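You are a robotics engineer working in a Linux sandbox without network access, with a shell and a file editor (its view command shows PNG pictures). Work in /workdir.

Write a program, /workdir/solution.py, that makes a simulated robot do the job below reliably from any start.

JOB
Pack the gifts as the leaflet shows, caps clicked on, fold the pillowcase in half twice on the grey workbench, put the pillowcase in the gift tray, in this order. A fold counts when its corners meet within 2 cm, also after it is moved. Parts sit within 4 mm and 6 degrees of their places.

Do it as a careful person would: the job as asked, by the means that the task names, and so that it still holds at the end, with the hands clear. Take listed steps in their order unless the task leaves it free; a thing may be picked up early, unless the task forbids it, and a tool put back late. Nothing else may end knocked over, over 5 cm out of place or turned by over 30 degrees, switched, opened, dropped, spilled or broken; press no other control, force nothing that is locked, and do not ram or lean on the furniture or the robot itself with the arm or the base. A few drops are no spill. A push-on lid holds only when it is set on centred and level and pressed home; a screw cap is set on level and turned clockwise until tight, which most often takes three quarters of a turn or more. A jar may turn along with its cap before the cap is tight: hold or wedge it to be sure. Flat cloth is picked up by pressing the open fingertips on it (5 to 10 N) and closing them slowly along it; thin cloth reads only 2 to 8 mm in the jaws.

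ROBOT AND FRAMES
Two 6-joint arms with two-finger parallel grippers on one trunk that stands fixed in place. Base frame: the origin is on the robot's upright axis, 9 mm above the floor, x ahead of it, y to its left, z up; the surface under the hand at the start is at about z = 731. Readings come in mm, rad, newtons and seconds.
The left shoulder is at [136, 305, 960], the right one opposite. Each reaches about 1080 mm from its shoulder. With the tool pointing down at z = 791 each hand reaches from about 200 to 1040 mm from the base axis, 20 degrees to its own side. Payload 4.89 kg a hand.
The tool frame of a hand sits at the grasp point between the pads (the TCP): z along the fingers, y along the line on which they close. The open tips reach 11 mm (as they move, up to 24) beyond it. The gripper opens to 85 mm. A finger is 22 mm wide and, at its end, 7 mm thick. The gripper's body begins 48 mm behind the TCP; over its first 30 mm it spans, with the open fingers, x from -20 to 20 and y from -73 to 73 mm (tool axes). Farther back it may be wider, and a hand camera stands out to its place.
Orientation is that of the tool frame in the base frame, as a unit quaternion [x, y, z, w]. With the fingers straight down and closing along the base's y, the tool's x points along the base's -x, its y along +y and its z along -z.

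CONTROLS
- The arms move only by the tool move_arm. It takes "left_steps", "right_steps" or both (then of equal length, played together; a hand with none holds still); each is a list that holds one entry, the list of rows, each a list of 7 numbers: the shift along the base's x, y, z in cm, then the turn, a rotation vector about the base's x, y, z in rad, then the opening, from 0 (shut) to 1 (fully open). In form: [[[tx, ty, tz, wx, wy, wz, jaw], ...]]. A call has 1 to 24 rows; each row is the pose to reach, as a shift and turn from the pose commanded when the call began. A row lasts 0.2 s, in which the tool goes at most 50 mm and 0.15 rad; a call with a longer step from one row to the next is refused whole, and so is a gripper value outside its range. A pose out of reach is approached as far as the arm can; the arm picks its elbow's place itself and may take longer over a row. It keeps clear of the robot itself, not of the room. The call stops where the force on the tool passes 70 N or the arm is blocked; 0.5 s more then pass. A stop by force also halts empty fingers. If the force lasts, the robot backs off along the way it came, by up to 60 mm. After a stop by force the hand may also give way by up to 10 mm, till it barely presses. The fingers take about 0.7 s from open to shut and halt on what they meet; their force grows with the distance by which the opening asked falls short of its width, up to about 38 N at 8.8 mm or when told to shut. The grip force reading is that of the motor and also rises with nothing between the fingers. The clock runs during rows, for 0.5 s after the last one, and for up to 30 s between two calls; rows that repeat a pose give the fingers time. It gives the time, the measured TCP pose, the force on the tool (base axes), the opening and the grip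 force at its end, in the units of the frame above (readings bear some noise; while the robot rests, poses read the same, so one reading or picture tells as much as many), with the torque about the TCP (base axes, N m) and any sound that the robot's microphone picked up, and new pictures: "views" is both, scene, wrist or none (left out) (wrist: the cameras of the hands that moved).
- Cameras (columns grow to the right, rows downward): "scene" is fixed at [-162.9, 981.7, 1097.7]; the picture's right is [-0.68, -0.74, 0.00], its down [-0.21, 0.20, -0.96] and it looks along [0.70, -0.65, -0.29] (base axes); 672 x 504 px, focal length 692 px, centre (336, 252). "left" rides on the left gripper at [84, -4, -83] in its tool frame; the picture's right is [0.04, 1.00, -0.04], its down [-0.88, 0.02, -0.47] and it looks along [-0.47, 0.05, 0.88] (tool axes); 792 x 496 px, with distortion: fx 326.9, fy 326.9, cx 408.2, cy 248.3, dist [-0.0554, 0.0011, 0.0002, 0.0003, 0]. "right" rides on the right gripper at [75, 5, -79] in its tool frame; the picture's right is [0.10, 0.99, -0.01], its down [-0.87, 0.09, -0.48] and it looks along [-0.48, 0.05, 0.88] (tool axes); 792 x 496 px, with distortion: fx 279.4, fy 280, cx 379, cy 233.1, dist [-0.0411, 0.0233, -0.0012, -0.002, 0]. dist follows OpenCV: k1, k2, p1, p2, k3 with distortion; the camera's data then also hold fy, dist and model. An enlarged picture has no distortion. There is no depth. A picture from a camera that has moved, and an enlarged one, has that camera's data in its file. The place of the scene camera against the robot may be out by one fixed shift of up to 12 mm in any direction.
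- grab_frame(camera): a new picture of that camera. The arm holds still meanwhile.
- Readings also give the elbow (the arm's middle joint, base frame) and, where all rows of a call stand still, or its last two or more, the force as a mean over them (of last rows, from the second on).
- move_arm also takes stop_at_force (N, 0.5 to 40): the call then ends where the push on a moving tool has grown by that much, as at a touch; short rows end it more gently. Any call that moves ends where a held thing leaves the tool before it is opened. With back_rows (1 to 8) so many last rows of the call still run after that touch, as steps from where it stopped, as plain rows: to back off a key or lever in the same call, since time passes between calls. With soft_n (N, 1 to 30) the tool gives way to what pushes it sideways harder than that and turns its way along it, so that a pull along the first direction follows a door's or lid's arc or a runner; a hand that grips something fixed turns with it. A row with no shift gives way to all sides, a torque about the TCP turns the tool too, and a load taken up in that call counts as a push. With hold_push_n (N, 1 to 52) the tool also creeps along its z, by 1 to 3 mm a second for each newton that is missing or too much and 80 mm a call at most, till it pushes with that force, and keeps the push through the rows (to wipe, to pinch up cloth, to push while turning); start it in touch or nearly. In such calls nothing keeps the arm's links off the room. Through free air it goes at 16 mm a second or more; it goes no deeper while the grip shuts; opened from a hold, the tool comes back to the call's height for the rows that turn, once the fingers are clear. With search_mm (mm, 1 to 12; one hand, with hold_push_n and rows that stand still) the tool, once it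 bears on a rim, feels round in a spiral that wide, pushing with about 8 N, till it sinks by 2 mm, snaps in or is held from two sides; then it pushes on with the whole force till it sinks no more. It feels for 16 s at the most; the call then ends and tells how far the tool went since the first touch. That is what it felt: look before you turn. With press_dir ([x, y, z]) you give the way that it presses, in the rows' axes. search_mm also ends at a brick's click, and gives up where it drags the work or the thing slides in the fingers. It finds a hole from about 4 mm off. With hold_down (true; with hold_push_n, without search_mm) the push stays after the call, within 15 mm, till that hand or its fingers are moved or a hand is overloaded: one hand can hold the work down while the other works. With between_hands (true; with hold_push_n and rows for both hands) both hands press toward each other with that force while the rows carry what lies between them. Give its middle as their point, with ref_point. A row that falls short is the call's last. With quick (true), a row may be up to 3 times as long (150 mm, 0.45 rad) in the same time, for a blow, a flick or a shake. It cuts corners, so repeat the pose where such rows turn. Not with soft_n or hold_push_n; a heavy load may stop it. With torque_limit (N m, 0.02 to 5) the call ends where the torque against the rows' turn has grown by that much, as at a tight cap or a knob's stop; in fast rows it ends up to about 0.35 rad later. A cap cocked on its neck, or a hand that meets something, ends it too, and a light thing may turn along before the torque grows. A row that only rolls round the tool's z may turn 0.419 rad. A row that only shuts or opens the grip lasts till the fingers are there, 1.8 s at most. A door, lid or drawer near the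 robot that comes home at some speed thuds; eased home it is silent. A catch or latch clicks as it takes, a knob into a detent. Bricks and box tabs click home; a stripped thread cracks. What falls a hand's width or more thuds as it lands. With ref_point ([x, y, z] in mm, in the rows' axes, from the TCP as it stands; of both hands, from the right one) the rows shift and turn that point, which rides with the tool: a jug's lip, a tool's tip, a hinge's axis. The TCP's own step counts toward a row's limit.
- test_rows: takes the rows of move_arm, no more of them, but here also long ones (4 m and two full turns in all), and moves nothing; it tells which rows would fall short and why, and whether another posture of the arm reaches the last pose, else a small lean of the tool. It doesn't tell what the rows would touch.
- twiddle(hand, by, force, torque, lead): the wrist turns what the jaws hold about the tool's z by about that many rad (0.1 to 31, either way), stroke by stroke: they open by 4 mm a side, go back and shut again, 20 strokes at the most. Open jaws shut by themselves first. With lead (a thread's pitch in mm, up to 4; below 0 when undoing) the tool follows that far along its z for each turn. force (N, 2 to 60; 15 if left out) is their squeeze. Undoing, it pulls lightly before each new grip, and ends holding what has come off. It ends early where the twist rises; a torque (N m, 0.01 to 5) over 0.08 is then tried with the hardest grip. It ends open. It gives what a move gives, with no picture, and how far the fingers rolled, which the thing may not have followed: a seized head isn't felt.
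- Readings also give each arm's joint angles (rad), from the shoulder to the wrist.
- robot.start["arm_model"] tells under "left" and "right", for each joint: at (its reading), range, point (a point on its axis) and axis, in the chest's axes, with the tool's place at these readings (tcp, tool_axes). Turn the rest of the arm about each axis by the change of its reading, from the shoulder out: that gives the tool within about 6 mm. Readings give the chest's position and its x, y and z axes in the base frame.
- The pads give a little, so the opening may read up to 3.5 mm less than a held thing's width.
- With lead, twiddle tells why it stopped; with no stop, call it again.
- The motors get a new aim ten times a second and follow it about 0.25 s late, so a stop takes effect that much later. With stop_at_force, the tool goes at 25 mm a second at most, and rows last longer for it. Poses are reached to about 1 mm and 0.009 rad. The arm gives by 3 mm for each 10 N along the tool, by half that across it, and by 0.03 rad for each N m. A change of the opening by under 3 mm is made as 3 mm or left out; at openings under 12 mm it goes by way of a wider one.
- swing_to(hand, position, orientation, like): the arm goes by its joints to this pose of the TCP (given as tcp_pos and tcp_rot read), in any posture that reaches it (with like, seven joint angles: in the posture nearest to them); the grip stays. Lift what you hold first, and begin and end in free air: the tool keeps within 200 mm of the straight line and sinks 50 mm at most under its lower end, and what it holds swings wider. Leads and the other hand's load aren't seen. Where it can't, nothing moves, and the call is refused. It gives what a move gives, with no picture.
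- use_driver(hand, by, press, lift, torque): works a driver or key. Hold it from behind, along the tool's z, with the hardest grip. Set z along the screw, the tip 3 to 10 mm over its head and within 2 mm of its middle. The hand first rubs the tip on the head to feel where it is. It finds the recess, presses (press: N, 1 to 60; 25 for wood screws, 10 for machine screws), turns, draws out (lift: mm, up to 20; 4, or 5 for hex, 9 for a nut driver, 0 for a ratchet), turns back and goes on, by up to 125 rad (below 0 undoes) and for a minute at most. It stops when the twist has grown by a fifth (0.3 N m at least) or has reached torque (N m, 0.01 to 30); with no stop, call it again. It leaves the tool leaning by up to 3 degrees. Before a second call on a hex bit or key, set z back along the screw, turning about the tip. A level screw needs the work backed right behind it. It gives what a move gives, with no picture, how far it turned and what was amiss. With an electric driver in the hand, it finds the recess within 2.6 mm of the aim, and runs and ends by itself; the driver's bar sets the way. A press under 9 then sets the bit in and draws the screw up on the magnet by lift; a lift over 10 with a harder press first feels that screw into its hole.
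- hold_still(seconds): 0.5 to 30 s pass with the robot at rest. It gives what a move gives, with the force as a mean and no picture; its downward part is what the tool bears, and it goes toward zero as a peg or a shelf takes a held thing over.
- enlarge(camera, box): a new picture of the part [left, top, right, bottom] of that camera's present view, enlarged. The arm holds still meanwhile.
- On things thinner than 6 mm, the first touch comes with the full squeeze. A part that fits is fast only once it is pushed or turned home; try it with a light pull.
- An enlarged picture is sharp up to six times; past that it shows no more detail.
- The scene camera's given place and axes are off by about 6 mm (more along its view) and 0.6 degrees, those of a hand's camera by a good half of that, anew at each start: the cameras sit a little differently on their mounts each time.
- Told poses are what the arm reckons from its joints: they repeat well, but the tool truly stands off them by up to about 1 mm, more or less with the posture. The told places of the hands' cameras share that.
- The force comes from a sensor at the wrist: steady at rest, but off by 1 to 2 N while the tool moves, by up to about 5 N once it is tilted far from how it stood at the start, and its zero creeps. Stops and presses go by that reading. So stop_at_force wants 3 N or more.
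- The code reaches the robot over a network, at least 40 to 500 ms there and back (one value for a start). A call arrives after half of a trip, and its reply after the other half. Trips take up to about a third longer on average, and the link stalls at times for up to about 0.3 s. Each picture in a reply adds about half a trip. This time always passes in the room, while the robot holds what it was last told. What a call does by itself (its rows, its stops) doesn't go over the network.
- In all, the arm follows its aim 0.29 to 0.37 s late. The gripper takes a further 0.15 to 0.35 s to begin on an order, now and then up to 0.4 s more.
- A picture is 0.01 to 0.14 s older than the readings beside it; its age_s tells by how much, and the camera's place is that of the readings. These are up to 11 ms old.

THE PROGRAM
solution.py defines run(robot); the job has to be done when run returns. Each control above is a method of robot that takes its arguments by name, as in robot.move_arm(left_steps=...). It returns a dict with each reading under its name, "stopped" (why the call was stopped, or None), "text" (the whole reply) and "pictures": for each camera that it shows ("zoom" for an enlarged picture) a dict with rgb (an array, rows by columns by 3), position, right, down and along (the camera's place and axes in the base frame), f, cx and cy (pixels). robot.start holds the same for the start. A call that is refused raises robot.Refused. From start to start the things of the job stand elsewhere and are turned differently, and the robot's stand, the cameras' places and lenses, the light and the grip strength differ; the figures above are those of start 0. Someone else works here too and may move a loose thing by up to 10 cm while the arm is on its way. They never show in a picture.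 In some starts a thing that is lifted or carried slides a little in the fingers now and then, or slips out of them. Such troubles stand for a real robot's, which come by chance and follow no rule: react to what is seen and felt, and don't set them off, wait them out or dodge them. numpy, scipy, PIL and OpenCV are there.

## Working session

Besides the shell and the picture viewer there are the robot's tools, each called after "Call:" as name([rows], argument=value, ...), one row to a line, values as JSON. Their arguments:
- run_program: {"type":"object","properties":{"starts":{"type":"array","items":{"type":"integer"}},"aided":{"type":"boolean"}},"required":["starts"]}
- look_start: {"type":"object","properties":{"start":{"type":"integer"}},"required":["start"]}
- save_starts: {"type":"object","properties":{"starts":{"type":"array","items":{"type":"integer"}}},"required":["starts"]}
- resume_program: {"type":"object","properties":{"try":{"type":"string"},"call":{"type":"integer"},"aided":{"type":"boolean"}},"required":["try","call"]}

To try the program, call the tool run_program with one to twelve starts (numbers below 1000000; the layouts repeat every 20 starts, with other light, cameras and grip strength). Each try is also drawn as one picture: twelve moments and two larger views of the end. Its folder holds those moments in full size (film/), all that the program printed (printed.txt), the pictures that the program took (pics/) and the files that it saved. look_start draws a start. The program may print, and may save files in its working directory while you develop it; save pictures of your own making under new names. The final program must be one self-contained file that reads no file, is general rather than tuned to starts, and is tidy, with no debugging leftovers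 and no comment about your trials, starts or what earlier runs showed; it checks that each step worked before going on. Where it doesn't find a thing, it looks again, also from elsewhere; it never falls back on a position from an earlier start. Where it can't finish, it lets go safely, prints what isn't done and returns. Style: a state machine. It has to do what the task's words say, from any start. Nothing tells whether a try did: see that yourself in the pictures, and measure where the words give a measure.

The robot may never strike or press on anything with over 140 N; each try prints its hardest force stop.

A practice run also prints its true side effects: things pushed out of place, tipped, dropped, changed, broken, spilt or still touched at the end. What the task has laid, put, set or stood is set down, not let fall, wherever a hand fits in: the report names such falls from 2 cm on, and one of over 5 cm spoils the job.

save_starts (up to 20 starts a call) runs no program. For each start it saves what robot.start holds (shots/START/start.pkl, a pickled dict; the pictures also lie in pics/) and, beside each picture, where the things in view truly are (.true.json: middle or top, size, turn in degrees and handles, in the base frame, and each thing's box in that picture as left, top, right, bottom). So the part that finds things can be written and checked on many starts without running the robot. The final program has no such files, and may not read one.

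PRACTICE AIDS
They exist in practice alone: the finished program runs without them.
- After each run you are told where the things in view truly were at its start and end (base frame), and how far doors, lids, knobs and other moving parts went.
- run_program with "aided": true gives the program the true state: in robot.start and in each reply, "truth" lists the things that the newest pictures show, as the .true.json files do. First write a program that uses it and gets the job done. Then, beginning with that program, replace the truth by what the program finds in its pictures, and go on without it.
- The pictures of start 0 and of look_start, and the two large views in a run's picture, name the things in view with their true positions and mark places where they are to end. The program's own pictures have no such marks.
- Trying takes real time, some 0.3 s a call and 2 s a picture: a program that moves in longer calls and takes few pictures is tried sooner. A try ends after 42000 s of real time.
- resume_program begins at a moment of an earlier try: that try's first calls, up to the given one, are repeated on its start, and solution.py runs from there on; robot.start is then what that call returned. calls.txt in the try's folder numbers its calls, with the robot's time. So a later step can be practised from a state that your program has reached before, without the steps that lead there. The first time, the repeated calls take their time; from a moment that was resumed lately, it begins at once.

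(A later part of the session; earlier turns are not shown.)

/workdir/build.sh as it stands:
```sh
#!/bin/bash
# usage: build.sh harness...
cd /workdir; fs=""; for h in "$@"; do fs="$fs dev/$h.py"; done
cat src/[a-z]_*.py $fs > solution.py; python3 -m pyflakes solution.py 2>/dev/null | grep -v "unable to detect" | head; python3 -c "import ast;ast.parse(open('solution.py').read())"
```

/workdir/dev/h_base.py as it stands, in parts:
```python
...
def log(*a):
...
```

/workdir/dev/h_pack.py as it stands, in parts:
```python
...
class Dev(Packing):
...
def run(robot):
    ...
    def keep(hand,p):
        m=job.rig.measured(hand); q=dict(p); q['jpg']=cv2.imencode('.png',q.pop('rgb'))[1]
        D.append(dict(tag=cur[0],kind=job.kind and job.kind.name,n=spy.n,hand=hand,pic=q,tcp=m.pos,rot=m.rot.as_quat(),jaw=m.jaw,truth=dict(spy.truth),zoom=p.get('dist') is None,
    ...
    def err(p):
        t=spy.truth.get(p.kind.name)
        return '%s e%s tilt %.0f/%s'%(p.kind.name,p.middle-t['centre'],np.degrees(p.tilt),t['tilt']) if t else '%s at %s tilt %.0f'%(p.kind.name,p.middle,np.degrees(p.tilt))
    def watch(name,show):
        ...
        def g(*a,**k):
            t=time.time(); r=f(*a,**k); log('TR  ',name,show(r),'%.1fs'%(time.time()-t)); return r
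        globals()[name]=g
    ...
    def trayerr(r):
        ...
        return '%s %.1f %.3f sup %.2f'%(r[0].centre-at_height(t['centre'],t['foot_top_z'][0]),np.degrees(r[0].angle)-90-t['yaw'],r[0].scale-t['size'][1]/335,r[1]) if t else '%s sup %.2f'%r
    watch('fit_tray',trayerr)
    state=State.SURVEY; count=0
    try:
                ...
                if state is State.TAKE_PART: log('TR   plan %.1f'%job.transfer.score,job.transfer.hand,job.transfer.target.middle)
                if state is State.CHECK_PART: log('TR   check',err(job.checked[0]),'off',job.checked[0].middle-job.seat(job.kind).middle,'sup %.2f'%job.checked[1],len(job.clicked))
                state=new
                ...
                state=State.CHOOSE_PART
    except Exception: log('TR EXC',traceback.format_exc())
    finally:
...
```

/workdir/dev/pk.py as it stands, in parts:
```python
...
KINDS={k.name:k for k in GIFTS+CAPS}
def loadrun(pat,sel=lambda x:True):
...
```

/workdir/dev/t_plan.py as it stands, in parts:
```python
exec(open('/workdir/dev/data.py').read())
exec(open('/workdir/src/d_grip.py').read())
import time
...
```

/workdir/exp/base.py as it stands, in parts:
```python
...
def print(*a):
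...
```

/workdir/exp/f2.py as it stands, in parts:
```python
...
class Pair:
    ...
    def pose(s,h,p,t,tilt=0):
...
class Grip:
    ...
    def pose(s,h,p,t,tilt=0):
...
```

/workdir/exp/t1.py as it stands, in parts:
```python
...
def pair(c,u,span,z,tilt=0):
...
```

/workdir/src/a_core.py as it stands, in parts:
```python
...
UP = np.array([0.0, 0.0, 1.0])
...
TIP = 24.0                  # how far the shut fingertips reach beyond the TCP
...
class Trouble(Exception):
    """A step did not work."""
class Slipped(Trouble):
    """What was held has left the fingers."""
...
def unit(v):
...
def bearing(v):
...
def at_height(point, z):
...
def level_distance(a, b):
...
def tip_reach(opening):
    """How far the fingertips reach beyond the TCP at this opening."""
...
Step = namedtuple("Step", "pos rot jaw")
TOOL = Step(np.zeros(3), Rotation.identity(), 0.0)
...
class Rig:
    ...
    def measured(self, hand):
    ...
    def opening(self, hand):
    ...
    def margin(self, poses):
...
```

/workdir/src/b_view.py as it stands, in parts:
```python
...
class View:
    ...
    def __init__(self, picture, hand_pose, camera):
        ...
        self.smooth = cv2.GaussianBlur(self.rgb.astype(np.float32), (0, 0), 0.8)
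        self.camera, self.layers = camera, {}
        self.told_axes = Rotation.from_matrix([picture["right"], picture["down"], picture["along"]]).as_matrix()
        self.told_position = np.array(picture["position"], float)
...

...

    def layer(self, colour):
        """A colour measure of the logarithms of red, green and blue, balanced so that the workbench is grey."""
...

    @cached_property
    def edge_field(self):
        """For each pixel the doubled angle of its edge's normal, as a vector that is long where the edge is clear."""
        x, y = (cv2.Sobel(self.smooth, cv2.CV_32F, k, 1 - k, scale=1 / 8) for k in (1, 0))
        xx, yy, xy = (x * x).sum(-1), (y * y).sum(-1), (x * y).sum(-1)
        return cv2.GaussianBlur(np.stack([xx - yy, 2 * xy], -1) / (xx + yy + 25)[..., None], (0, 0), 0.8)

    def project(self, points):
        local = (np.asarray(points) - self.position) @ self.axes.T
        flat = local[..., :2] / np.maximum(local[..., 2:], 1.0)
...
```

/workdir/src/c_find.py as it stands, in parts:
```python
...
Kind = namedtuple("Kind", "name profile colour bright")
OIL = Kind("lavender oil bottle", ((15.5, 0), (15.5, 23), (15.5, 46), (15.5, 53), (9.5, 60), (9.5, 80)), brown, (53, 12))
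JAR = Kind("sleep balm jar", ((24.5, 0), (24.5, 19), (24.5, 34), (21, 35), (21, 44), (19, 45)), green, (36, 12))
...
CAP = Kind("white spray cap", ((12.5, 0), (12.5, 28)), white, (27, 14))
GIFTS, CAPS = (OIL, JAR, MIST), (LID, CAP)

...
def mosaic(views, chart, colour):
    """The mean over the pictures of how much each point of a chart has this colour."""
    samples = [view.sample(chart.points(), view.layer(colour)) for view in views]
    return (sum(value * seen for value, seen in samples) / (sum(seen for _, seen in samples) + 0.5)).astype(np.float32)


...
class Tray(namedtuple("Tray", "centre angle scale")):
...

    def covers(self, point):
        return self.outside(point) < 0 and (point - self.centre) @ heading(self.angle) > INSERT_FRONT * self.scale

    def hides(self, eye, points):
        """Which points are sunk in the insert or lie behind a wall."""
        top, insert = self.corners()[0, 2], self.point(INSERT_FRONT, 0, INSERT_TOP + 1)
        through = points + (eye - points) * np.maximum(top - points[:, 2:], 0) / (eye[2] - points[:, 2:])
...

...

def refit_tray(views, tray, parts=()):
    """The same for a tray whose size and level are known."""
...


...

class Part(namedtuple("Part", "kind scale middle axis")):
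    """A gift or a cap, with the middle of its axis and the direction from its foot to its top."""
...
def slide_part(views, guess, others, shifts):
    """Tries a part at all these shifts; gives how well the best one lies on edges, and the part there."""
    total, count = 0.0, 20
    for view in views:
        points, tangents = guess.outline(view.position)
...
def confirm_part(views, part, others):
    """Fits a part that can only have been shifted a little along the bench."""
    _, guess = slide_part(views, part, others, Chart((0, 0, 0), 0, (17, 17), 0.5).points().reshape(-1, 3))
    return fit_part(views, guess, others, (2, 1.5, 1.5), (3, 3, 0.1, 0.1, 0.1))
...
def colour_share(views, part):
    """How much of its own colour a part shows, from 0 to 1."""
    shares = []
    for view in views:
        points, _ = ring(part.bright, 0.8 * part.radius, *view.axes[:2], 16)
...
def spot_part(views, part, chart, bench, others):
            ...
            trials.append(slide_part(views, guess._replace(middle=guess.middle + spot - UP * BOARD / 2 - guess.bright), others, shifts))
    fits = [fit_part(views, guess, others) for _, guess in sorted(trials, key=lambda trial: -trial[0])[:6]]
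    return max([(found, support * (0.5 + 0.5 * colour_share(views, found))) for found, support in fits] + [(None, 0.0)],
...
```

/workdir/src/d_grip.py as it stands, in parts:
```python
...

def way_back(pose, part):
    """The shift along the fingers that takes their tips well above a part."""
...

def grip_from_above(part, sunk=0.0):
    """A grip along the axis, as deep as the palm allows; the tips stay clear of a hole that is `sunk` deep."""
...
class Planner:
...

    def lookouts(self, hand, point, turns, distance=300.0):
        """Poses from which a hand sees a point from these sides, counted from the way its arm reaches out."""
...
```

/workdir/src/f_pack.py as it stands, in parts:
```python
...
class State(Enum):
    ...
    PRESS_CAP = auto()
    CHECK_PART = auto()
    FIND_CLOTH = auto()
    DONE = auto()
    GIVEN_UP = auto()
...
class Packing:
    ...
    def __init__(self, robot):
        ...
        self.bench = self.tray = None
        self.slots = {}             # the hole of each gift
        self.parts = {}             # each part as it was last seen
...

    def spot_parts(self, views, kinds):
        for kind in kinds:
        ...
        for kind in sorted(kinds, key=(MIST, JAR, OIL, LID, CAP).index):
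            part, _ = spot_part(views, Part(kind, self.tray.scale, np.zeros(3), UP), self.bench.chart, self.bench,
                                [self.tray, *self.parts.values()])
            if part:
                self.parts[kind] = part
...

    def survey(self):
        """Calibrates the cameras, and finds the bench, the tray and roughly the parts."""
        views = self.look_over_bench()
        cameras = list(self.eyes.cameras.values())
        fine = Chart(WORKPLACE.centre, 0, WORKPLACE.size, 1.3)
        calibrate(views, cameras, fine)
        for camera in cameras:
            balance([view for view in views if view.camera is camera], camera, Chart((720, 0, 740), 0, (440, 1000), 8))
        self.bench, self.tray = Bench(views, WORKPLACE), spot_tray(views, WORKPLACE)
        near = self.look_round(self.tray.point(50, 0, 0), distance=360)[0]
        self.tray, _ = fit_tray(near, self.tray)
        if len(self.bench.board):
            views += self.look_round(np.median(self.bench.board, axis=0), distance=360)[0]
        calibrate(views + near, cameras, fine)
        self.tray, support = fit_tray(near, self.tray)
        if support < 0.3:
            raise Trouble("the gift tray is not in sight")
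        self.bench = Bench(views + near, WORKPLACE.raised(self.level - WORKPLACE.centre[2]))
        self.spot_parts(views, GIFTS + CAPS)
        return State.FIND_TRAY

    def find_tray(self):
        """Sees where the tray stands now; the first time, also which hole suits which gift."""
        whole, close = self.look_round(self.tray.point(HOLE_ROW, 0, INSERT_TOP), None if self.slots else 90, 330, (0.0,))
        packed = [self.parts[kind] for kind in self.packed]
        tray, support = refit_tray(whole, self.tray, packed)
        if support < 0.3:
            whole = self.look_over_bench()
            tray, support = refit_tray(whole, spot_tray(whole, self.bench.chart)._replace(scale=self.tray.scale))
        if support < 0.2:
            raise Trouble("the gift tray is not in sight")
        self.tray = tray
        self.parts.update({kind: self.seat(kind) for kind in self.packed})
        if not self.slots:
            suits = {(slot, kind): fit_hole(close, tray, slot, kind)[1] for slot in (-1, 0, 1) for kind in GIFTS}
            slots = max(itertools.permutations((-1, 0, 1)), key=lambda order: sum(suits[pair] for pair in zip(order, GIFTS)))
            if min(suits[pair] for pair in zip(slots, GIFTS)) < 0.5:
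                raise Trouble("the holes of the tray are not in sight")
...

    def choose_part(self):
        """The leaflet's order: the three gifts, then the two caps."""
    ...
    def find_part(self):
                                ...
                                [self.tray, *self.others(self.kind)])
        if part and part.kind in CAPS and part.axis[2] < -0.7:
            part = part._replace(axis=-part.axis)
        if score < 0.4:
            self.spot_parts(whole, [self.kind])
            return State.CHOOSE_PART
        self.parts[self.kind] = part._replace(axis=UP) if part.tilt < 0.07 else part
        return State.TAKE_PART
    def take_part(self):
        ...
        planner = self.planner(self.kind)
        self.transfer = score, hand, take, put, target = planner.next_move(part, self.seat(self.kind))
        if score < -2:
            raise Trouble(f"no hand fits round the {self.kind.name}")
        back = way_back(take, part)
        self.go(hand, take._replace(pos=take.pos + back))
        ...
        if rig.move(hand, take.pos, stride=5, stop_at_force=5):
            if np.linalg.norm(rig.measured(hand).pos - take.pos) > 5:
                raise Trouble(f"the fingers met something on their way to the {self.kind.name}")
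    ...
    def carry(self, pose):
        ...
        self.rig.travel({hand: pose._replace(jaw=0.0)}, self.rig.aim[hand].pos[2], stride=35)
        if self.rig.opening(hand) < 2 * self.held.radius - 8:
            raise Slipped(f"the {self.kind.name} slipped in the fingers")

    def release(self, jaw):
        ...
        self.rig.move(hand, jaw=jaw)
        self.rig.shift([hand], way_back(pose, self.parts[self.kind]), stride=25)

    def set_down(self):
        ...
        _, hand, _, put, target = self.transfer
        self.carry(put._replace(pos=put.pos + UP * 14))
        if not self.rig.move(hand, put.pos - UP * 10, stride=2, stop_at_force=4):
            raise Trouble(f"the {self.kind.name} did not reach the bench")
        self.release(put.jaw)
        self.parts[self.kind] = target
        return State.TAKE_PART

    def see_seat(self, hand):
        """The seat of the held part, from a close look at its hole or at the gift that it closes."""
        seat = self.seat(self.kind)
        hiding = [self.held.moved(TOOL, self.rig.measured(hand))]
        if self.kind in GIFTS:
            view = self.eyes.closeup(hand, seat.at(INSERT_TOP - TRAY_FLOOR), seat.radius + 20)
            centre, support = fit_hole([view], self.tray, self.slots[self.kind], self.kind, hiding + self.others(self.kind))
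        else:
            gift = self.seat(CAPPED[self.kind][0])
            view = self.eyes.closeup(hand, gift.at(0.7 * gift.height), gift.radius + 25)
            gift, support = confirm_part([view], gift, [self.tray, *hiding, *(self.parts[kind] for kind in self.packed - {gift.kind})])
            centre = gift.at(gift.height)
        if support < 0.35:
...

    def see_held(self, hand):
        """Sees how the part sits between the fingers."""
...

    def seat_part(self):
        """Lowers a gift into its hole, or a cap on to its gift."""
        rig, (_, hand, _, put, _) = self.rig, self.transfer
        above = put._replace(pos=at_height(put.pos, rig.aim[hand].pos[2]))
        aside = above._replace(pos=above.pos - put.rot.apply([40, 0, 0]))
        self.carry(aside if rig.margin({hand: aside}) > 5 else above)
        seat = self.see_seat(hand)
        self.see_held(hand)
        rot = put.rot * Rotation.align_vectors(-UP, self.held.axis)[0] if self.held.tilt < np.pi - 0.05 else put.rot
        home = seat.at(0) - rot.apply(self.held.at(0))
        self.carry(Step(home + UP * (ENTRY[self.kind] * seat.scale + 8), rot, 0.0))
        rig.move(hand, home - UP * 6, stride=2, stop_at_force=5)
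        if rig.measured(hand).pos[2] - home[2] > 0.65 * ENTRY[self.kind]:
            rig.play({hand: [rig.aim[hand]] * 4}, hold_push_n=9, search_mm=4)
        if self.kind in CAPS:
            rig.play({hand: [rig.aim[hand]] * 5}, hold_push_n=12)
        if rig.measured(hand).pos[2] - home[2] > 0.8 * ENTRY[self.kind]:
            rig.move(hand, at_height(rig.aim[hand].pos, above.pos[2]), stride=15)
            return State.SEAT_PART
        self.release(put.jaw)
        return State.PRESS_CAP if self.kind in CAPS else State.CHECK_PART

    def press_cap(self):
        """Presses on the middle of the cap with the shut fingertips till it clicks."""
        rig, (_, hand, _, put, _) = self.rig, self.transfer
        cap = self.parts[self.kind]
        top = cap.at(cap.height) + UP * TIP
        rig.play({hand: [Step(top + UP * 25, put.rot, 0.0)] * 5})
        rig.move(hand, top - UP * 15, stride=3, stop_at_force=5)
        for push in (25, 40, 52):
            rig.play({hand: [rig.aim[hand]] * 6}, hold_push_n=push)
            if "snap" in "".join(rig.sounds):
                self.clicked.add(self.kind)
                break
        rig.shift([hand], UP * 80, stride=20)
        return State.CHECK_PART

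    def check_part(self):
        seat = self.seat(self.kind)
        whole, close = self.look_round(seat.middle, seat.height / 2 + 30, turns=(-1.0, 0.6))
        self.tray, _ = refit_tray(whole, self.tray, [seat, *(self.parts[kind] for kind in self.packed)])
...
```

View /workdir/v/b.jpg

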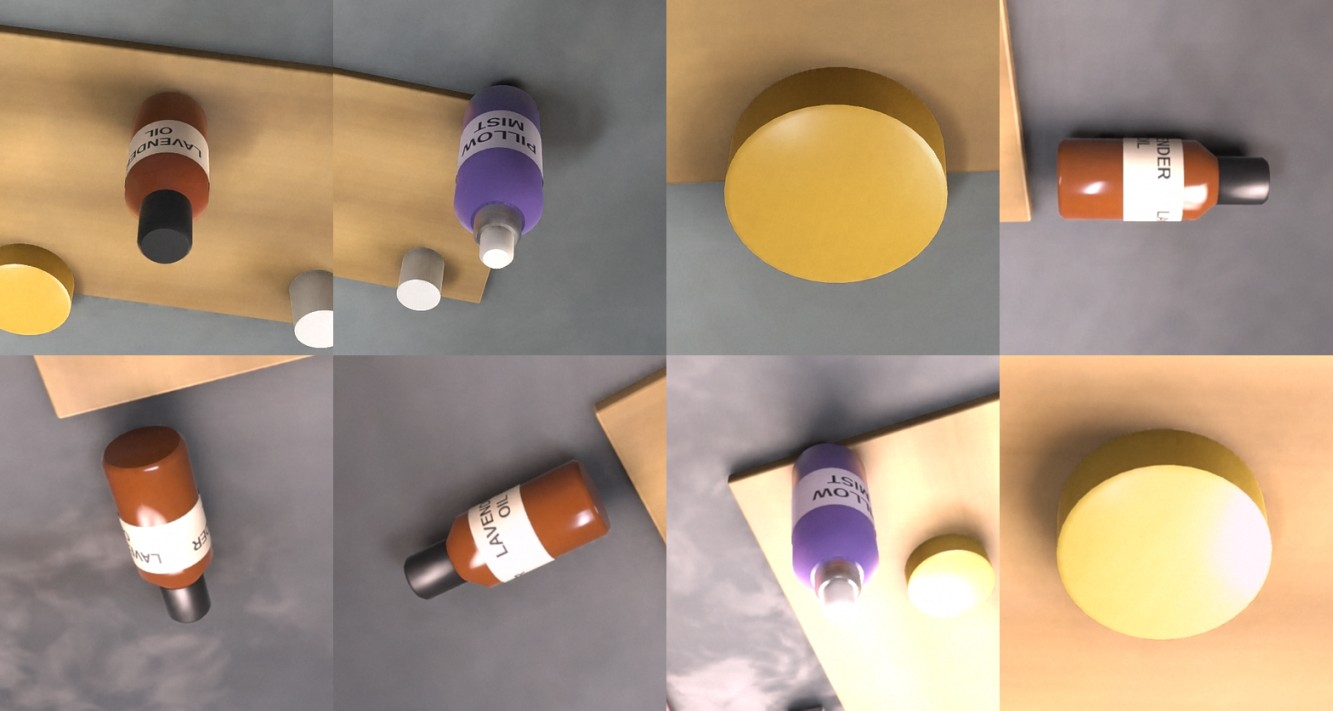

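```bash
cd /workdir && python3 - <<'E'
p='/workdir/src/b_view.py'; s=open(p).read()
s=s.replace('''        self.camera, self.layers = camera, {}
''','''        self.picture, self.hand_pose, self.camera, self.layers = picture, hand_pose, camera, {}
''')
s=s.replace('''    def layer(self, colour):''','''    @cached_property
    def coarse(self):
        """The same view with no more detail than a plain picture has."""
        share = min(400 / self.focal[0], 1.0)
        (f, fy), (cx, cy) = self.focal * share, (self.centre + 0.5) * share - 0.5
        rgb = cv2.resize(self.rgb, None, fx=share, fy=share, interpolation=cv2.INTER_AREA)
        return View({**self.picture, "rgb": rgb, "f": f, "fy": fy, "cx": cx, "cy": cy}, self.hand_pose, self.camera) if share < 1 else self

    def layer(self, colour):''')
open(p,'w').write(s)

p='/workdir/src/c_find.py'; s=open(p).read()
a=s.index('OIL = Kind'); b=s.index('GIFTS, CAPS')
s=s[:a]+'''OIL = Kind("lavender oil bottle", ((15.5, 0), (15.6, 25), (15.6, 46.5), (15.5, 53), (9.3, 59.7), (9.2, 80)), brown, (53, 12))
JAR = Kind("sleep balm jar", ((24.5, 0), (24.5, 20), (24.5, 33.7), (24.3, 36), (20.5, 36.1), (19.6, 44.8)), green, (36, 12))
MIST = Kind("pillow mist bottle", ((18.5, 0), (18.6, 27), (18.6, 57), (18.5, 72), (9.3, 82), (9.2, 90), (6.5, 90.2), (6.3, 104)),
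            purple, (68, 68))
LID = Kind("balm lid", ((24.5, 0), (24.5, 15.4)), yellow, (13, 8))
CAP = Kind("white spray cap", ((12.5, 0), (12.5, 27.2)), white, (27, 14))
'''+s[b:]
s=s.replace("self.point(INSERT_FRONT, 0, INSERT_TOP + 1)","self.point(INSERT_FRONT, 0, INSERT_TOP - 1)")
s=s.replace('''    def covers(self, point):
        return self.outside(point) < 0''','''    def hole(self, slot, kind):
        """The mouth of a hole (slot -1, 0 or 1) that suits this gift, as a part without height."""
        radius = kind.profile[0][0] + HOLE_PLAY
        return Part(kind._replace(profile=((radius, 0), (radius, 0.01))), self.scale, self.point(HOLE_ROW, slot * HOLE_PITCH, INSERT_TOP), UP)

    def covers(self, point):
        return self.outside(point) < 0''')
a=s.index('def refit_tray'); b=s.index('class Part')
s=s[:a]+s[b:]
s=s.replace('''    _, guess = slide_part(views, part, others, Chart((0, 0, 0), 0, (17, 17), 0.5).points().reshape(-1, 3))''','''    _, guess = slide_part(views, part, others, Chart((0, 0, 0), 0, (20, 20), 0.8).points().reshape(-1, 3))''')
s=s.replace('''    total, count = 0.0, 20
    for view in views:''','''    total, count = 0.0, 20
    for view in (view.coarse for view in views):''')
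s=s.replace('''    shares = []
    for view in views:''','''    shares = []
    for view in (view.coarse for view in views):''')
s=s.replace('''    samples = [view.sample(chart.points(), view.layer(colour)) for view in views]''','''    samples = [view.coarse.sample(chart.points(), view.coarse.layer(colour)) for view in views]''')
s=s.replace("-trial[0])[:6]]","-trial[0])[:8]]")
s+='''

def right_way_up(views, cap):
    """Turns a cap's axis round where needed: its foot is the end that shows a ring within its rim."""
    evidence = 0.0
    for view in views:
        facing = unit(view.position - cap.middle) @ cap.axis
        if abs(facing) > 0.3:
            part, _ = fit_part([view], cap, [], (1.5, 1.5), (1, 1, 1, 0.3, 0.3))
            rim, within = (lookup(view.smooth, view.project(ring(part.at(part.height * (facing > 0)), part.radius - inset, *part.across(), 36)[0]))
                           for inset in (1.3, 5.5))
            contrast = np.median(abs(np.log((rim + 12) / (within + 12))).max(-1))
            evidence -= facing * (min(contrast, 0.2) - 0.1)
    return cap if evidence > 0 else cap._replace(axis=-cap.axis)


def read_holes(views, tray):
    """Tells which hole suits which gift, and from the holes just where the tray stands and how large it is."""
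    fits = {(slot, kind): fit_part(views, tray.hole(slot, kind), [], spread=(3, 3, 3, 0.01, 0.01)) for slot in (-1, 0, 1) for kind in GIFTS}
    order = max(itertools.permutations(GIFTS), key=lambda kinds: sum(fits[pair][1] for pair in zip((-1, 0, 1), kinds)))
    holes, supports = zip(*(fits[pair] for pair in zip((-1, 0, 1), order)))
    if min(supports) < 0.45:
        raise Trouble("the holes of the tray are not in sight")
    row = holes[2].middle - holes[0].middle
    tray = Tray(np.zeros(3), bearing(row) - np.pi / 2, np.linalg.norm(row) / (2 * HOLE_PITCH))
    centre = np.mean([hole.middle for hole in holes], axis=0) - tray.point(HOLE_ROW, 0, INSERT_TOP)
    return tray._replace(centre=centre), dict(zip(order, (-1, 0, 1)))
'''
open(p,'w').write(s)

p='/workdir/src/d_grip.py'; s=open(p).read()
a=s.index('def way_back'); b=s.index('def grip_from_above')
s=s[:a]+'''def way_back(pose, part, gap):
    """The shift along the fingers that takes their tips to a gap above a part."""
    down = pose.rot.apply(UP)
    return down * ((part.highest + gap + 11 * np.hypot(*down[:2]) - pose.pos[2]) / down[2] - TIP)


'''+s[b:]
open(p,'w').write(s)

p='/workdir/src/f_pack.py'; s=open(p).read()
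a=s.index('    def survey(self)'); b=s.index('    def choose_part')
s=s[:a]+'''    def survey(self):
        """Calibrates the cameras, and finds the bench, the tray and roughly the parts."""
        views = self.look_over_bench()
        cameras = list(self.eyes.cameras.values())
        fine = Chart(WORKPLACE.centre, 0, WORKPLACE.size, 1.3)
        calibrate(views, cameras, fine)
        for camera in cameras:
            balance([view for view in views if view.camera is camera], camera, Chart((720, 0, 740), 0, (440, 1000), 8))
        self.bench = Bench(views, WORKPLACE)
        self.tray, _ = fit_tray(views, spot_tray(views, WORKPLACE))
        near, close = self.look_round(self.tray.point(HOLE_ROW, 0, INSERT_TOP), 105, 340)
        if len(self.bench.board):
            views += self.look_round(np.median(self.bench.board, axis=0), distance=360)[0]
        calibrate(views + near, cameras, fine)
        self.tray, self.slots = read_holes(close, fit_tray(near, self.tray)[0])
        self.bench = Bench(views + near, WORKPLACE.raised(self.level - WORKPLACE.centre[2]))
        self.spot_parts(views, GIFTS + CAPS)
        return State.CHOOSE_PART

    def place_tray(self, tray):
        self.tray = tray
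        self.parts.update({kind: self.seat(kind) for kind in self.packed})

    def find_tray(self):
        """Sees whether the tray still stands where it did, and finds it anew if not."""
        known = np.array([10, 10, 0.001, 10, 0.001])
        tray, support = fit_tray(self.look_round(self.tray.point(40, 0, 0), distance=380)[0], self.tray,
                                 [self.parts[kind] for kind in self.packed], known)
        if support < 0.35:
            views = self.look_over_bench()
            self.place_tray(fit_tray(views, spot_tray(views, self.bench.chart)._replace(scale=tray.scale), (), known)[0])
            self.bench = Bench(views, self.bench.chart)
            return State.FIND_TRAY
        self.place_tray(tray)
        return State.CHOOSE_PART

'''+s[b:]
s=s.replace('''        if part and part.kind in CAPS and part.axis[2] < -0.7:
            part = part._replace(axis=-part.axis)
        if score < 0.4:
            self.spot_parts(whole, [self.kind])
            return State.CHOOSE_PART
''','''        if score < 0.42 or level_distance(part.middle, last.middle) > 35:
            self.spot_parts(whole, [self.kind])
            return State.CHOOSE_PART
        if self.kind in CAPS:
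            part = right_way_up(close, part)
''')
s=s.replace('''            part, _ = spot_part(views, Part(kind''','''            part, score = spot_part(views, Part(kind''')
s=s.replace('''                                [self.tray, *self.parts.values()])
            if part:''','''                                    [self.tray, *self.parts.values()])
            if score > least:''')
s=s.replace("def spot_parts(self, views, kinds):","def spot_parts(self, views, kinds, least=0.0):")
s=s.replace("self.spot_parts(whole, [self.kind])","self.spot_parts(whole, [self.kind], 0.38)")
s=s.replace("back = way_back(take, part)","back = way_back(take, part, 10)")
s=s.replace("way_back(pose, self.parts[self.kind])","way_back(pose, self.parts[self.kind], 25)")
s=s.replace("take.pos) > 5:","take.pos) > 4:")
s=s.replace('''        if self.rig.opening(hand) < 2 * self.held.radius - 8:
            raise Slipped(f"the {self.kind.name} slipped in the fingers")''','''        if self.rig.opening(hand) < 5:
            raise Slipped(f"the {self.kind.name} slipped out of the fingers")''')
s=s.replace('''        self.carry(put._replace(pos=put.pos + UP * 14))
        if not self.rig.move(hand, put.pos - UP * 10, stride=2, stop_at_force=4):''','''        self.carry(put._replace(pos=put.pos + UP * 22))
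        if not self.rig.move(hand, put.pos - UP * 25, stride=2, stop_at_force=4):''')
s=s.replace('''        self.parts[self.kind] = target
        return State.TAKE_PART''','''        self.parts[self.kind] = target
        return State.FIND_TRAY if self.tray_in_doubt else State.TAKE_PART''')
s=s.replace('''        self.place_tray(tray)
        return State.CHOOSE_PART''','''        self.place_tray(tray)
        self.tray_in_doubt = False
        return State.CHOOSE_PART''')
s=s.replace('''        self.slots = {}  ''','''        self.tray_in_doubt = False
        self.slots = {}  ''')
a=s.index('    def see_seat'); b=s.index('    def see_held')
s=s[:a]+'''    def see_seat(self, hand):
        """Corrects the tray's place by a close look at the held part's hole, or at the gift that it closes."""
        mark = self.tray.hole(self.slots[self.kind], self.kind) if self.kind in GIFTS else self.seat(CAPPED[self.kind][0])
        seen, support = confirm_part([self.eyes.closeup(hand, mark.at(0.7 * mark.height), mark.radius + 25)], mark,
                                     [self.tray, self.held.moved(TOOL, self.rig.measured(hand)),
                                      *(self.parts[kind] for kind in self.packed - {mark.kind})])
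        if support < 0.45:
            self.tray_in_doubt = True
            raise Trouble(f"the seat of the {self.kind.name} is not where it was")
        self.place_tray(self.tray._replace(centre=at_height(self.tray.centre + seen.middle - mark.middle, self.level)))

'''+s[b:]
a=s.index('    def seat_part')
s=s[:a]+'''    def seat_part(self):
        """Lowers a gift into its hole, or a cap on to its gift."""
        rig, (_, hand, _, put, _) = self.rig, self.transfer
        above = put._replace(pos=at_height(put.pos, rig.aim[hand].pos[2]))
        aside = above._replace(pos=above.pos - put.rot.apply([40, 0, 0]))
        self.carry(aside if rig.margin({hand: aside}) > 5 else above)
        self.see_seat(hand)
        self.see_held(hand)
        seat, entry = self.seat(self.kind), ENTRY[self.kind] * self.tray.scale
        rot = put.rot * Rotation.align_vectors(UP, -self.held.axis)[0] if self.held.tilt < np.pi - 0.05 else put.rot
        home = seat.at(0) - rot.apply(self.held.at(0))
        self.carry(Step(home + UP * (entry + 10), rot, 0.0))
        rig.sounds.clear()
        rig.move(hand, home - UP * 8, stride=2, stop_at_force=5)
        if rig.measured(hand).pos[2] - home[2] > 0.7 * entry:
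            rig.play({hand: [rig.aim[hand]] * 4}, hold_push_n=9, search_mm=4)
        if rig.measured(hand).pos[2] - home[2] > 0.75 * entry:
            self.tray_in_doubt = True
            raise Trouble(f"the {self.kind.name} does not go home")
        if self.kind in CAPS:
            rig.play({hand: [rig.aim[hand]] * 5}, hold_push_n=12)
        self.release(put.jaw)
        return State.PRESS_CAP if self.kind in CAPS else State.CHECK_PART

    def press_cap(self):
        """Presses on the middle of the cap with the shut fingertips till it clicks."""
        rig, (_, hand, _, put, _) = self.rig, self.transfer
        cap = self.parts[self.kind]
        top = cap.at(cap.height) + UP * TIP
        rig.travel({hand: Step(top + UP * 15, put.rot, 0.0)}, rig.aim[hand].pos[2])
        rig.move(hand, top - UP * 15, stride=3, stop_at_force=5)
        for push in (25, 40, 52):
            rig.play({hand: [rig.aim[hand]] * 7}, hold_push_n=push)
            if any("snap" in sound or "click" in sound for sound in rig.sounds):
                self.clicked.add(self.kind)
                break
        rig.shift([hand], UP * 80, stride=20)
        return State.CHECK_PART

    def check_part(self):
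        """Sees whether the part sits level and fully down in its place; a cap must also have clicked."""
        seat = self.seat(self.kind)
        _, close = self.look_round(seat.middle, seat.height / 2 + 30, turns=(-1.0, 0.6))
        hiding = [self.tray, *(self.parts[kind] for kind in self.packed if level_distance(self.parts[kind].middle, seat.middle) > 5)]
        part, support = fit_part(close, confirm_part(close, seat, hiding)[0], hiding)
        self.parts[self.kind] = part
        if support < 0.45:
            return State.FIND_PART
        if part.tilt > 0.1 or part.middle[2] - seat.middle[2] > 3.5 or self.kind in set(CAPS) - self.clicked:
            return State.TAKE_PART
        self.packed.add(self.kind)
        self.place_tray(self.tray._replace(centre=at_height(self.tray.centre + part.middle - seat.middle, self.level)))
        return State.CHOOSE_PART

    def recover_part(self):
        """Lifts the hand clear. A part that it still holds is stood on the bench; a lost one is looked for below it."""
        if self.transfer is None:
            return State.CHOOSE_PART if self.slots else State.SURVEY
        rig, hand = self.rig, self.transfer.hand
        if self.held and rig.opening(hand) < 5:
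            self.parts[self.kind], self.held = self.held.resting(at_height(rig.aim[hand].pos, self.level)), None
        rig.move(hand, at_height(rig.aim[hand].pos, max(rig.aim[hand].pos[2], self.level + CRUISE + 30)), stride=20)
        if not self.held:
            return State.CHOOSE_PART
        self.transfer = self.planner(self.kind).putting_away(hand, self.held)
        return State.SET_DOWN
'''
s=s.replace("    CHECK_PART = auto()\n","    CHECK_PART = auto()\n    RECOVER_PART = auto()\n")
s=s.replace('''        self.transfer = score, hand, take, put, target = planner.next_move(part, self.seat(self.kind))
        if score < -2:
            raise Trouble(f"no hand fits round the {self.kind.name}")
''','''        score, hand, take, put, target = transfer = planner.next_move(part, self.seat(self.kind))
        if score < -3:
            raise Trouble(f"no hand fits round the {self.kind.name}")
        self.transfer = transfer
''')
open(p,'w').write(s)
p='/workdir/src/d_grip.py'; s=open(p).read()
s=s.replace('''    def lookouts(self''','''    def putting_away(self, hand, held):
        """Stands a part that a hand already holds (given in its tool frame) on a bare place."""
        grip = Grip(np.arctan2(held.axis[0], -held.axis[2]), -held.at(0) @ held.axis, tip_reach(2 * held.radius))
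        stands = [held.resting(spot) for spot in self.bare_spots(held.radius + 8, 8)]
        holds = [(self.hold(hand, stand, grip), stand) for stand in stands]
        if not any(hold.pose for hold, _ in holds):
            raise Trouble(f"there is no room to set the {held.kind.name} down")
        hold, stand = max(holds, key=lambda pair: pair[0].score)
        return Transfer(hold.score, hand, None, hold.pose, stand)

    def lookouts(self''')
open(p,'w').write(s)

p='/workdir/dev/h_pack.py'; s=open(p).read()
a=s.index("                if state is State.CHECK_PART"); b=s.index("    except Exception")
s=s[:a]+'''                if state is State.CHECK_PART: log('TR   ->',new.name,err(job.parts[job.kind]),len(job.clicked))
                if state is State.SURVEY: log('TR   tray',trayerr((job.tray,0)))
                if state is State.FIND_PART and job.kind in CAPS and new is State.TAKE_PART: log('TR   axis',job.parts[job.kind].axis)
                state=new
            except Trouble as e:
                log('TR TROUBLE',e); state=State.RECOVER_PART
'''+s[b:]
s=s.replace("    watch('fit_tray',trayerr)\n","").replace("log('TR  ',name,show(r),'%.1fs'%(time.time()-t))","log('TR  ',name[:4],show(r))")
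s=s.replace("return '%s e%s tilt %.0f/%s'%(p.kind.name,p.middle-t['centre']","if p.height<1: return 'hole'\n        return '%s e%s t%.0f/%s'%(p.kind.name,p.middle-t['centre']")
s=s.replace("cv2.imencode('.png',q.pop('rgb'))[1]","cv2.imencode('.jpg',q.pop('rgb'),[1,97,cv2.IMWRITE_JPEG_SAMPLING_FACTOR,cv2.IMWRITE_JPEG_SAMPLING_FACTOR_444])[1]")
open(p,'w').write(s)
E
./build.sh h_base h_pack
cat > /tmp/t.py <<'E'
exec(open('/workdir/dev/pk.py').read())
for run in ('029_start2016','029_start2000'):
  d,V=loadrun(run,lambda x:x['zoom'] and x['tag']=='FIND_PART')
  class B: inside=lambda p:1
  for k in range(0,len(V),3):
    x=V[k].x; kind=KINDS[x['kind']]; t=x['truth'][kind.name]; s=x['truth']['gift tray']['size'][1]/335; zt=x['truth']['grey workbench_top']['top'][2]
    p,sc=spot_part(V[k:k+3],Part(kind,s,np.zeros(3),UP),Chart(at_height(t['centre'],zt),0,(200,200),3),B,[])
    if kind in CAPS: p=right_way_up(V[k:k+3],p)
    print(kind.name[:9],p.middle-t['centre'],round(np.degrees(p.tilt)),t['tilt'],'%.2f'%sc,p.axis)
E
python3 /tmp/t.py
```

```text
lavender  [0.2 0.1 0.7] 90 90 0.74 [ 1.  -0.1  0. ]
sleep bal [-1.8 -0.1  4.5] 1 0 0.63 [-0.  0.  1.]
sleep bal [ 0.6 -1.5  1.8] 0 0 0.76 [ 0. -0.  1.]
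pillow mi [ 0.4 -0.2  0.1] 0 0 0.73 [-0.  0.  1.]
pillow mi [ 0.1 -0.6  0.2] 0 0 0.76 [-0.  0.  1.]
balm lid [ 0.1 -0.3  0.3] 1 0 0.84 [ 0. -0.  1.]
balm lid [0.4 0.3 1. ] 1 0 0.43 [-0.  0.  1.]
white spr [0.6 0.2 1.5] 90 90 0.84 [-0.2 -1.   0. ]
lavender  [ 0.7  0.3 -1.3] 0 0 0.77 [-0.  0.  1.]
sleep bal [ 0.4  0.4 -0.1] 0 0 0.85 [0. 0. 1.]
sleep bal [0.4 0.4 2.3] 15 0 0.61 [-0.2  0.2  1. ]
pillow mi [-0.4 -0.  -1. ] 0 0 0.77 [0. 0. 1.]
balm lid [ 0.4 -0.3 -0.8] 0 0 0.94 [ 0. -0.  1.]
white spr [ 0.1 -0.  -0.6] 0 0 0.94 [-0. -0.  1.]
```

```bash
cd /workdir && python3 - <<'E'
p='/workdir/src/c_find.py'; s=open(p).read()
a=s.index("    fits = [fit_part(views, guess, others) for _, guess in sorted"); b=s.index("def right_way_up")
s=s[:a]+'''    nudges = np.array(list(itertools.product((-2, -1, 0, 1, 2), (-2, -1, 0, 1, 2), (-3, -2, -1, 0, 1, 2, 3))))
    trials = [slide_part(views, guess, others, nudges) for _, guess in sorted(trials, key=lambda trial: -trial[0])[:8]]
    fits = [fit_part(views, guess, others, reaches) for _, guess in trials for reaches in ((4, 3, 2, 1.5), (1.5, 1.5, 1.5))]
    return max([(found, support * (0.5 + 0.5 * colour_share(views, found))) for found, support in fits] + [(None, 0.0)],
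               key=lambda fit: fit[1])


'''+s[b:]
open(p,'w').write(s)
E
time python3 /tmp/t.py; ./build.sh h_base h_pack
```

```text
lavender  [0.2 0.1 0.7] 90 90 0.74 [ 1.  -0.1  0. ]
sleep bal [ 0.8 -0.1  0.6] 0 0 0.82 [-0. -0.  1.]
sleep bal [ 0.5 -1.4  1.8] 0 0 0.76 [ 0. -0.  1.]
pillow mi [ 0.4 -0.2  0.1] 0 0 0.73 [-0.  0.  1.]
pillow mi [ 0.1 -0.6  0.2] 0 0 0.76 [-0.  0.  1.]
balm lid [ 0.1 -0.3  0.3] 1 0 0.84 [ 0. -0.  1.]
balm lid [0.3 0.3 0.9] 0 0 0.44 [-0.  0.  1.]
white spr [0.6 0.2 1.5] 90 90 0.84 [-0.1 -1.   0. ]
lavender  [ 0.7  0.3 -1.3] 0 0 0.77 [-0.  0.  1.]
sleep bal [ 0.4  0.4 -0.1] 0 0 0.85 [-0.  0.  1.]
sleep bal [-0.   1.   1.3] 1 0 0.80 [-0.  0.  1.]
pillow mi [-0.4 -0.  -1. ] 0 0 0.77 [0. 0. 1.]
balm lid [ 0.4 -0.3 -0.8] 0 0 0.94 [0. 0. 1.]
white spr [ 0.1  0.  -0.6] 0 0 0.94 [-0. -0.  1.]
real	0m12.426s
user	0m12.402s
sys	0m0.220s
```

Call:
run_program(starts=[2002,2005,2007,2008,2009,2010,2013,2014,2017,2019], aided=true)

```text
start 2002: the simulator could not run this start; take another

start 2005: the program did not end by itself; ended at 53 s after 29 calls; force stops 0; side effects: none; picture: runs/030_start2005/film.png
truly, at the start (base frame, mm): pillow mist bottle middle [761.0, 227.0, 813.0], turned 27.0 degrees; sleep balm jar middle [575.0, 310.0, 781.0], turned -104.0 degrees; lavender oil bottle middle [538.0, 277.0, 800.0], turned -2.0 degrees; white spray cap middle [668.0, 425.0, 762.0], turned -10.0 degrees; balm lid middle [750.0, 346.0, 765.0], turned -46.0 degrees; pillowcase middle [643.0, -9.0, 749.0], its own corners [[462.0, 176.0, 749.0], [418.0, -122.0, 749.0], [815.0, -187.0, 751.0], [860.0, 111.0, 749.0]], 100% lying open; grey workbench top [811.0, -63.0, 748.0], turned -98.0 degrees; gift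 tray top [529.0, -362.0, 753.0], turned -98.0 degrees; small gift board middle [652.0, 311.0, 752.0], turned -101.0 degrees; gift tray middle [572.0, -368.0, 770.0], turned -98.0 degrees
truly, at the end (base frame, mm): pillow mist bottle middle [761.0, 227.0, 813.0], turned 27.0 degrees; sleep balm jar middle [575.0, 310.0, 781.0], turned -104.0 degrees; lavender oil bottle middle [538.0, 277.0, 800.0], turned -2.0 degrees; white spray cap middle [668.0, 425.0, 762.0], turned -10.0 degrees; balm lid middle [750.0, 346.0, 765.0], turned -46.0 degrees; pillowcase middle [643.0, -9.0, 749.0], its own corners [[462.0, 176.0, 749.0], [418.0, -122.0, 749.0], [815.0, -187.0, 751.0], [860.0, 111.0, 749.0]], 100% lying open; grey workbench top [811.0, -63.0, 748.0], turned -98.0 degrees; gift tray top [529.0, -362.0, 753.0], turned -98.0 degrees; gift tray middle [572.0, -368.0, 770.0], turned -98.0 degrees

start 2007: the program ran to its end; ended at 618 s after 228 calls; force stops 0; side effects: none; picture: runs/030_start2007/film.png
truly, at the start (base frame, mm): pillow mist bottle middle [569.0, 178.0, 799.0], turned -91.0 degrees; sleep balm jar middle [641.0, 262.0, 775.0], turned 179.0 degrees; lavender oil bottle middle [754.0, 289.0, 793.0], turned 111.0 degrees; white spray cap middle [703.0, 269.0, 766.0], turned -61.0 degrees; balm lid middle [818.0, 185.0, 759.0], turned -177.0 degrees; pillowcase middle [695.0, -99.0, 744.0], its own corners [[519.0, 90.0, 744.0], [468.0, -207.0, 744.0], [864.0, -280.0, 745.0], [915.0, 17.0, 744.0]], 100% lying open; grey workbench top [862.0, -156.0, 743.0], turned -99.0 degrees; gift tray top [575.0, -449.0, 747.0], turned -99.0 degrees; gift tray middle [617.0, -456.0, 764.0], turned -99.0 degrees; small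 gift board middle [769.0, 232.0, 747.0], turned -91.0 degrees; gift set leaflet middle [1030.0, -405.0, 882.0], turned -90.0 degrees
truly, at the end (base frame, mm): pillow mist bottle middle [762.0, -402.0, 803.0], turned -91.0 degrees; sleep balm jar middle [750.0, -477.0, 771.0], turned 164.0 degrees; lavender oil bottle middle [736.0, -553.0, 790.0], turned 111.0 degrees; white spray cap middle [762.0, -402.0, 850.0], turned -61.0 degrees; balm lid middle [750.0, -477.0, 794.0], turned -177.0 degrees; pillowcase middle [695.0, -99.0, 744.0], its own corners [[519.0, 90.0, 744.0], [468.0, -207.0, 744.0], [864.0, -280.0, 745.0], [915.0, 17.0, 744.0]], 100% lying open; grey workbench top [862.0, -156.0, 743.0], turned -99.0 degrees; gift tray middle [617.0, -456.0, 764.0], turned -99.0 degrees; gift set leaflet middle [1030.0, -405.0, 882.0], turned -90.0 degrees

start 2008: the simulator could not run this start; take another

start 2009: the simulator could not run this start; take another

start 2010: the simulator could not run this start; take another

start 2013: the program ran to its end; ended at 706 s after 279 calls; force stops 0; side effects: none; picture: runs/030_start2013/film.png
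truly, at the start (base frame, mm): pillow mist bottle middle [616.0, 467.0, 796.0], turned 94.0 degrees; sleep balm jar middle [378.0, 436.0, 765.0], turned -8.0 degrees; lavender oil bottle middle [450.0, 527.0, 784.0], turned -128.0 degrees; white spray cap middle [457.0, 462.0, 756.0], turned -153.0 degrees; balm lid middle [496.0, 393.0, 746.0], turned -2.0 degrees; pillowcase middle [614.0, 148.0, 734.0], its own corners [[378.0, 253.0, 734.0], [448.0, -41.0, 734.0], [841.0, 48.0, 735.0], [771.0, 341.0, 734.0]], 100% lying open; grey workbench top [791.0, 161.0, 733.0], turned -76.0 degrees; gift tray top [641.0, -221.0, 737.0], turned -76.0 degrees; small gift board middle [493.0, 489.0, 737.0], turned -68.0 degrees; gift tray middle [682.0, -211.0, 754.0], turned -76.0 degrees
truly, at the end (base frame, mm): pillow mist bottle middle [793.0, -102.0, 793.0], turned 95.0 degrees; sleep balm jar middle [813.0, -178.0, 761.0], turned -101.0 degrees; lavender oil bottle middle [831.0, -253.0, 780.0], turned -127.0 degrees; white spray cap middle [793.0, -102.0, 840.0], turned -178.0 degrees; balm lid middle [813.0, -178.0, 784.0], turned 50.0 degrees; pillowcase middle [614.0, 148.0, 734.0], its own corners [[378.0, 253.0, 734.0], [448.0, -41.0, 734.0], [841.0, 48.0, 735.0], [771.0, 341.0, 734.0]], 100% lying open; grey workbench top [791.0, 161.0, 733.0], turned -76.0 degrees; gift tray middle [682.0, -211.0, 754.0], turned -76.0 degrees; small gift board middle [493.0, 489.0, 737.0], turned -68.0 degrees; gift set leaflet middle [1032.0, 45.0, 871.0], turned -85.0 degrees

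start 2014: the simulator could not run this start; take another

start 2017: the program ran to its end; ended at 703 s after 225 calls; force stops 0; side effects: none; picture: runs/030_start2017/film.png
truly, at the start (base frame, mm): pillow mist bottle middle [664.0, 523.0, 754.0], turned 122.0 degrees; sleep balm jar middle [415.0, 399.0, 766.0], turned 150.0 degrees; lavender oil bottle middle [636.0, 381.0, 776.0], turned 119.0 degrees; white spray cap middle [501.0, 461.0, 758.0], turned 21.0 degrees; balm lid middle [451.0, 310.0, 751.0], turned -104.0 degrees; pillowcase middle [603.0, 79.0, 735.0], its own corners [[378.0, 207.0, 736.0], [419.0, -92.0, 736.0], [818.0, -43.0, 737.0], [778.0, 256.0, 736.0]], 100% lying open; grey workbench top [780.0, 75.0, 735.0], turned -82.0 degrees; gift tray top [594.0, -291.0, 739.0], turned -82.0 degrees; small gift board middle [494.0, 405.0, 739.0], turned -60.0 degrees; gift tray middle [635.0, -285.0, 755.0], turned -82.0 degrees
truly, at the end (base frame, mm): pillow mist bottle middle [752.0, -192.0, 792.0], turned 55.0 degrees; sleep balm jar middle [764.0, -265.0, 762.0], turned 89.0 degrees; lavender oil bottle middle [773.0, -338.0, 780.0], turned 118.0 degrees; white spray cap middle [752.0, -192.0, 837.0], turned 2.0 degrees; balm lid middle [764.0, -265.0, 784.0], turned -134.0 degrees; pillowcase middle [603.0, 79.0, 735.0], its own corners [[378.0, 207.0, 736.0], [419.0, -92.0, 736.0], [818.0, -43.0, 737.0], [778.0, 256.0, 736.0]], 100% lying open; grey workbench top [780.0, 75.0, 735.0], turned -82.0 degrees; gift tray top [595.0, -291.0, 739.0], turned -82.0 degrees; gift tray middle [635.0, -285.0, 755.0], turned -82.0 degrees; small gift board middle [494.0, 405.0, 739.0], turned -60.0 degrees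; gift set leaflet middle [1017.0, -106.0, 862.0], turned -73.0 degrees

start 2019: the simulator could not run this start; take another
```

```bash
cd /workdir; free -m; cat /sys/fs/cgroup/memory.max 2>/dev/null; dmesg 2>/dev/null | tail -5; ls runs | grep 030; for d in runs/030*; do echo $d; tail -n 3 $d/printed.txt | cut -c1-300; tail -n 2 $d/log.txt | cut -c1-160; done; ps aux --sort=-rss | head -5 | cut -c1-200
```

```text
               total        used        free      shared  buff/cache   available
Mem:            3984         353        3604          13         252        3631
Swap:              0           0           0
030_start2002
030_start2005
030_start2007
030_start2008
030_start2009
030_start2010
030_start2013
030_start2014
030_start2017
030_start2019
runs/030_start2002
  [116] t=260.4 real=359  l:[560.6, 313.3, 984.8] F[1.6, -0.2, 0.1] T[0.07, 0.21, 0.02] o85.2 g0.2  
  [119] t=266.2 real=372  l:[600.3, 227.3, 984.8] F[0.4, -0.5, -0.2] T[0.05, 0.05, -0.02] o85.2 g0.1  
runs/030_start2005
  [26] t=49.1 real=58  l:[347.5, 170.8, 984.5] F[0.4, -0.3, 0.1] T[0.05, 0.06, 0.01] o85.2 g0.0  
  [28] t=53.1 real=61  l:[338.9, 33.1, 984.9] F[0.5, -0.3, -1.3] T[0.07, 0.0, 0.03] o85.2 g0.0  
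runs/030_start2007
TR CHOOSE_PART white spray cap n 228
TR FIND_CLOTH None n 228
runs/030_start2008
TR CHOOSE_PART pillow mist bottle n 133
TR FIND_PART balm lid n 133
runs/030_start2009
  [105] t=250.8 real=357  l:[699.2, 128.4, 986.5] F[0.5, -0.7, 0.6] T[0.12, 0.1, 0.05] o85.2 g0.0  
  [108] t=256.1 real=371  l:[720.5, 35.6, 986.5] F[0.3, -0.1, 0.6] T[0.03, 0.1, 0.01] o85.2 g0.2  
runs/030_start2010
TR   spot pillow mist bottle e[0.1 1.2 0.2] t0/0 sc 0.54
TR TAKE_PART pillow mist bottle n 118
runs/030_start2013
TR CHOOSE_PART white spray cap n 279
TR FIND_CLOTH None n 279
runs/030_start2014
TR CHOOSE_PART sleep balm jar n 105
TR FIND_PART pillow mist bottle n 105
runs/030_start2017
TR CHOOSE_PART white spray cap n 225
TR FIND_CLOTH None n 225
runs/030_start2019
TR CHOOSE_PART sleep balm jar n 107
TR FIND_PART sleep balm jar n 107
USER       PID %CPU %MEM    VSZ   RSS TTY      STAT START   TIME COMMAND
root         1  0.4  0.3  66640 14268 ?        S<Ll 09:15   1:15 /process_api --firecracker-init --addr 0.0.0.0:2024 --max-ws-buffer-size 32768 --block-local-connections --log-vsock-port 5002 --contro
agent    15489  0.0  0.1   7112  4236 ?        R    13:43   0:00 ps aux --sort=-rss
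agent    15439  0.0  0.0   6096  3360 ?        S    13:43   0:00 bash /dev/fd/3
```

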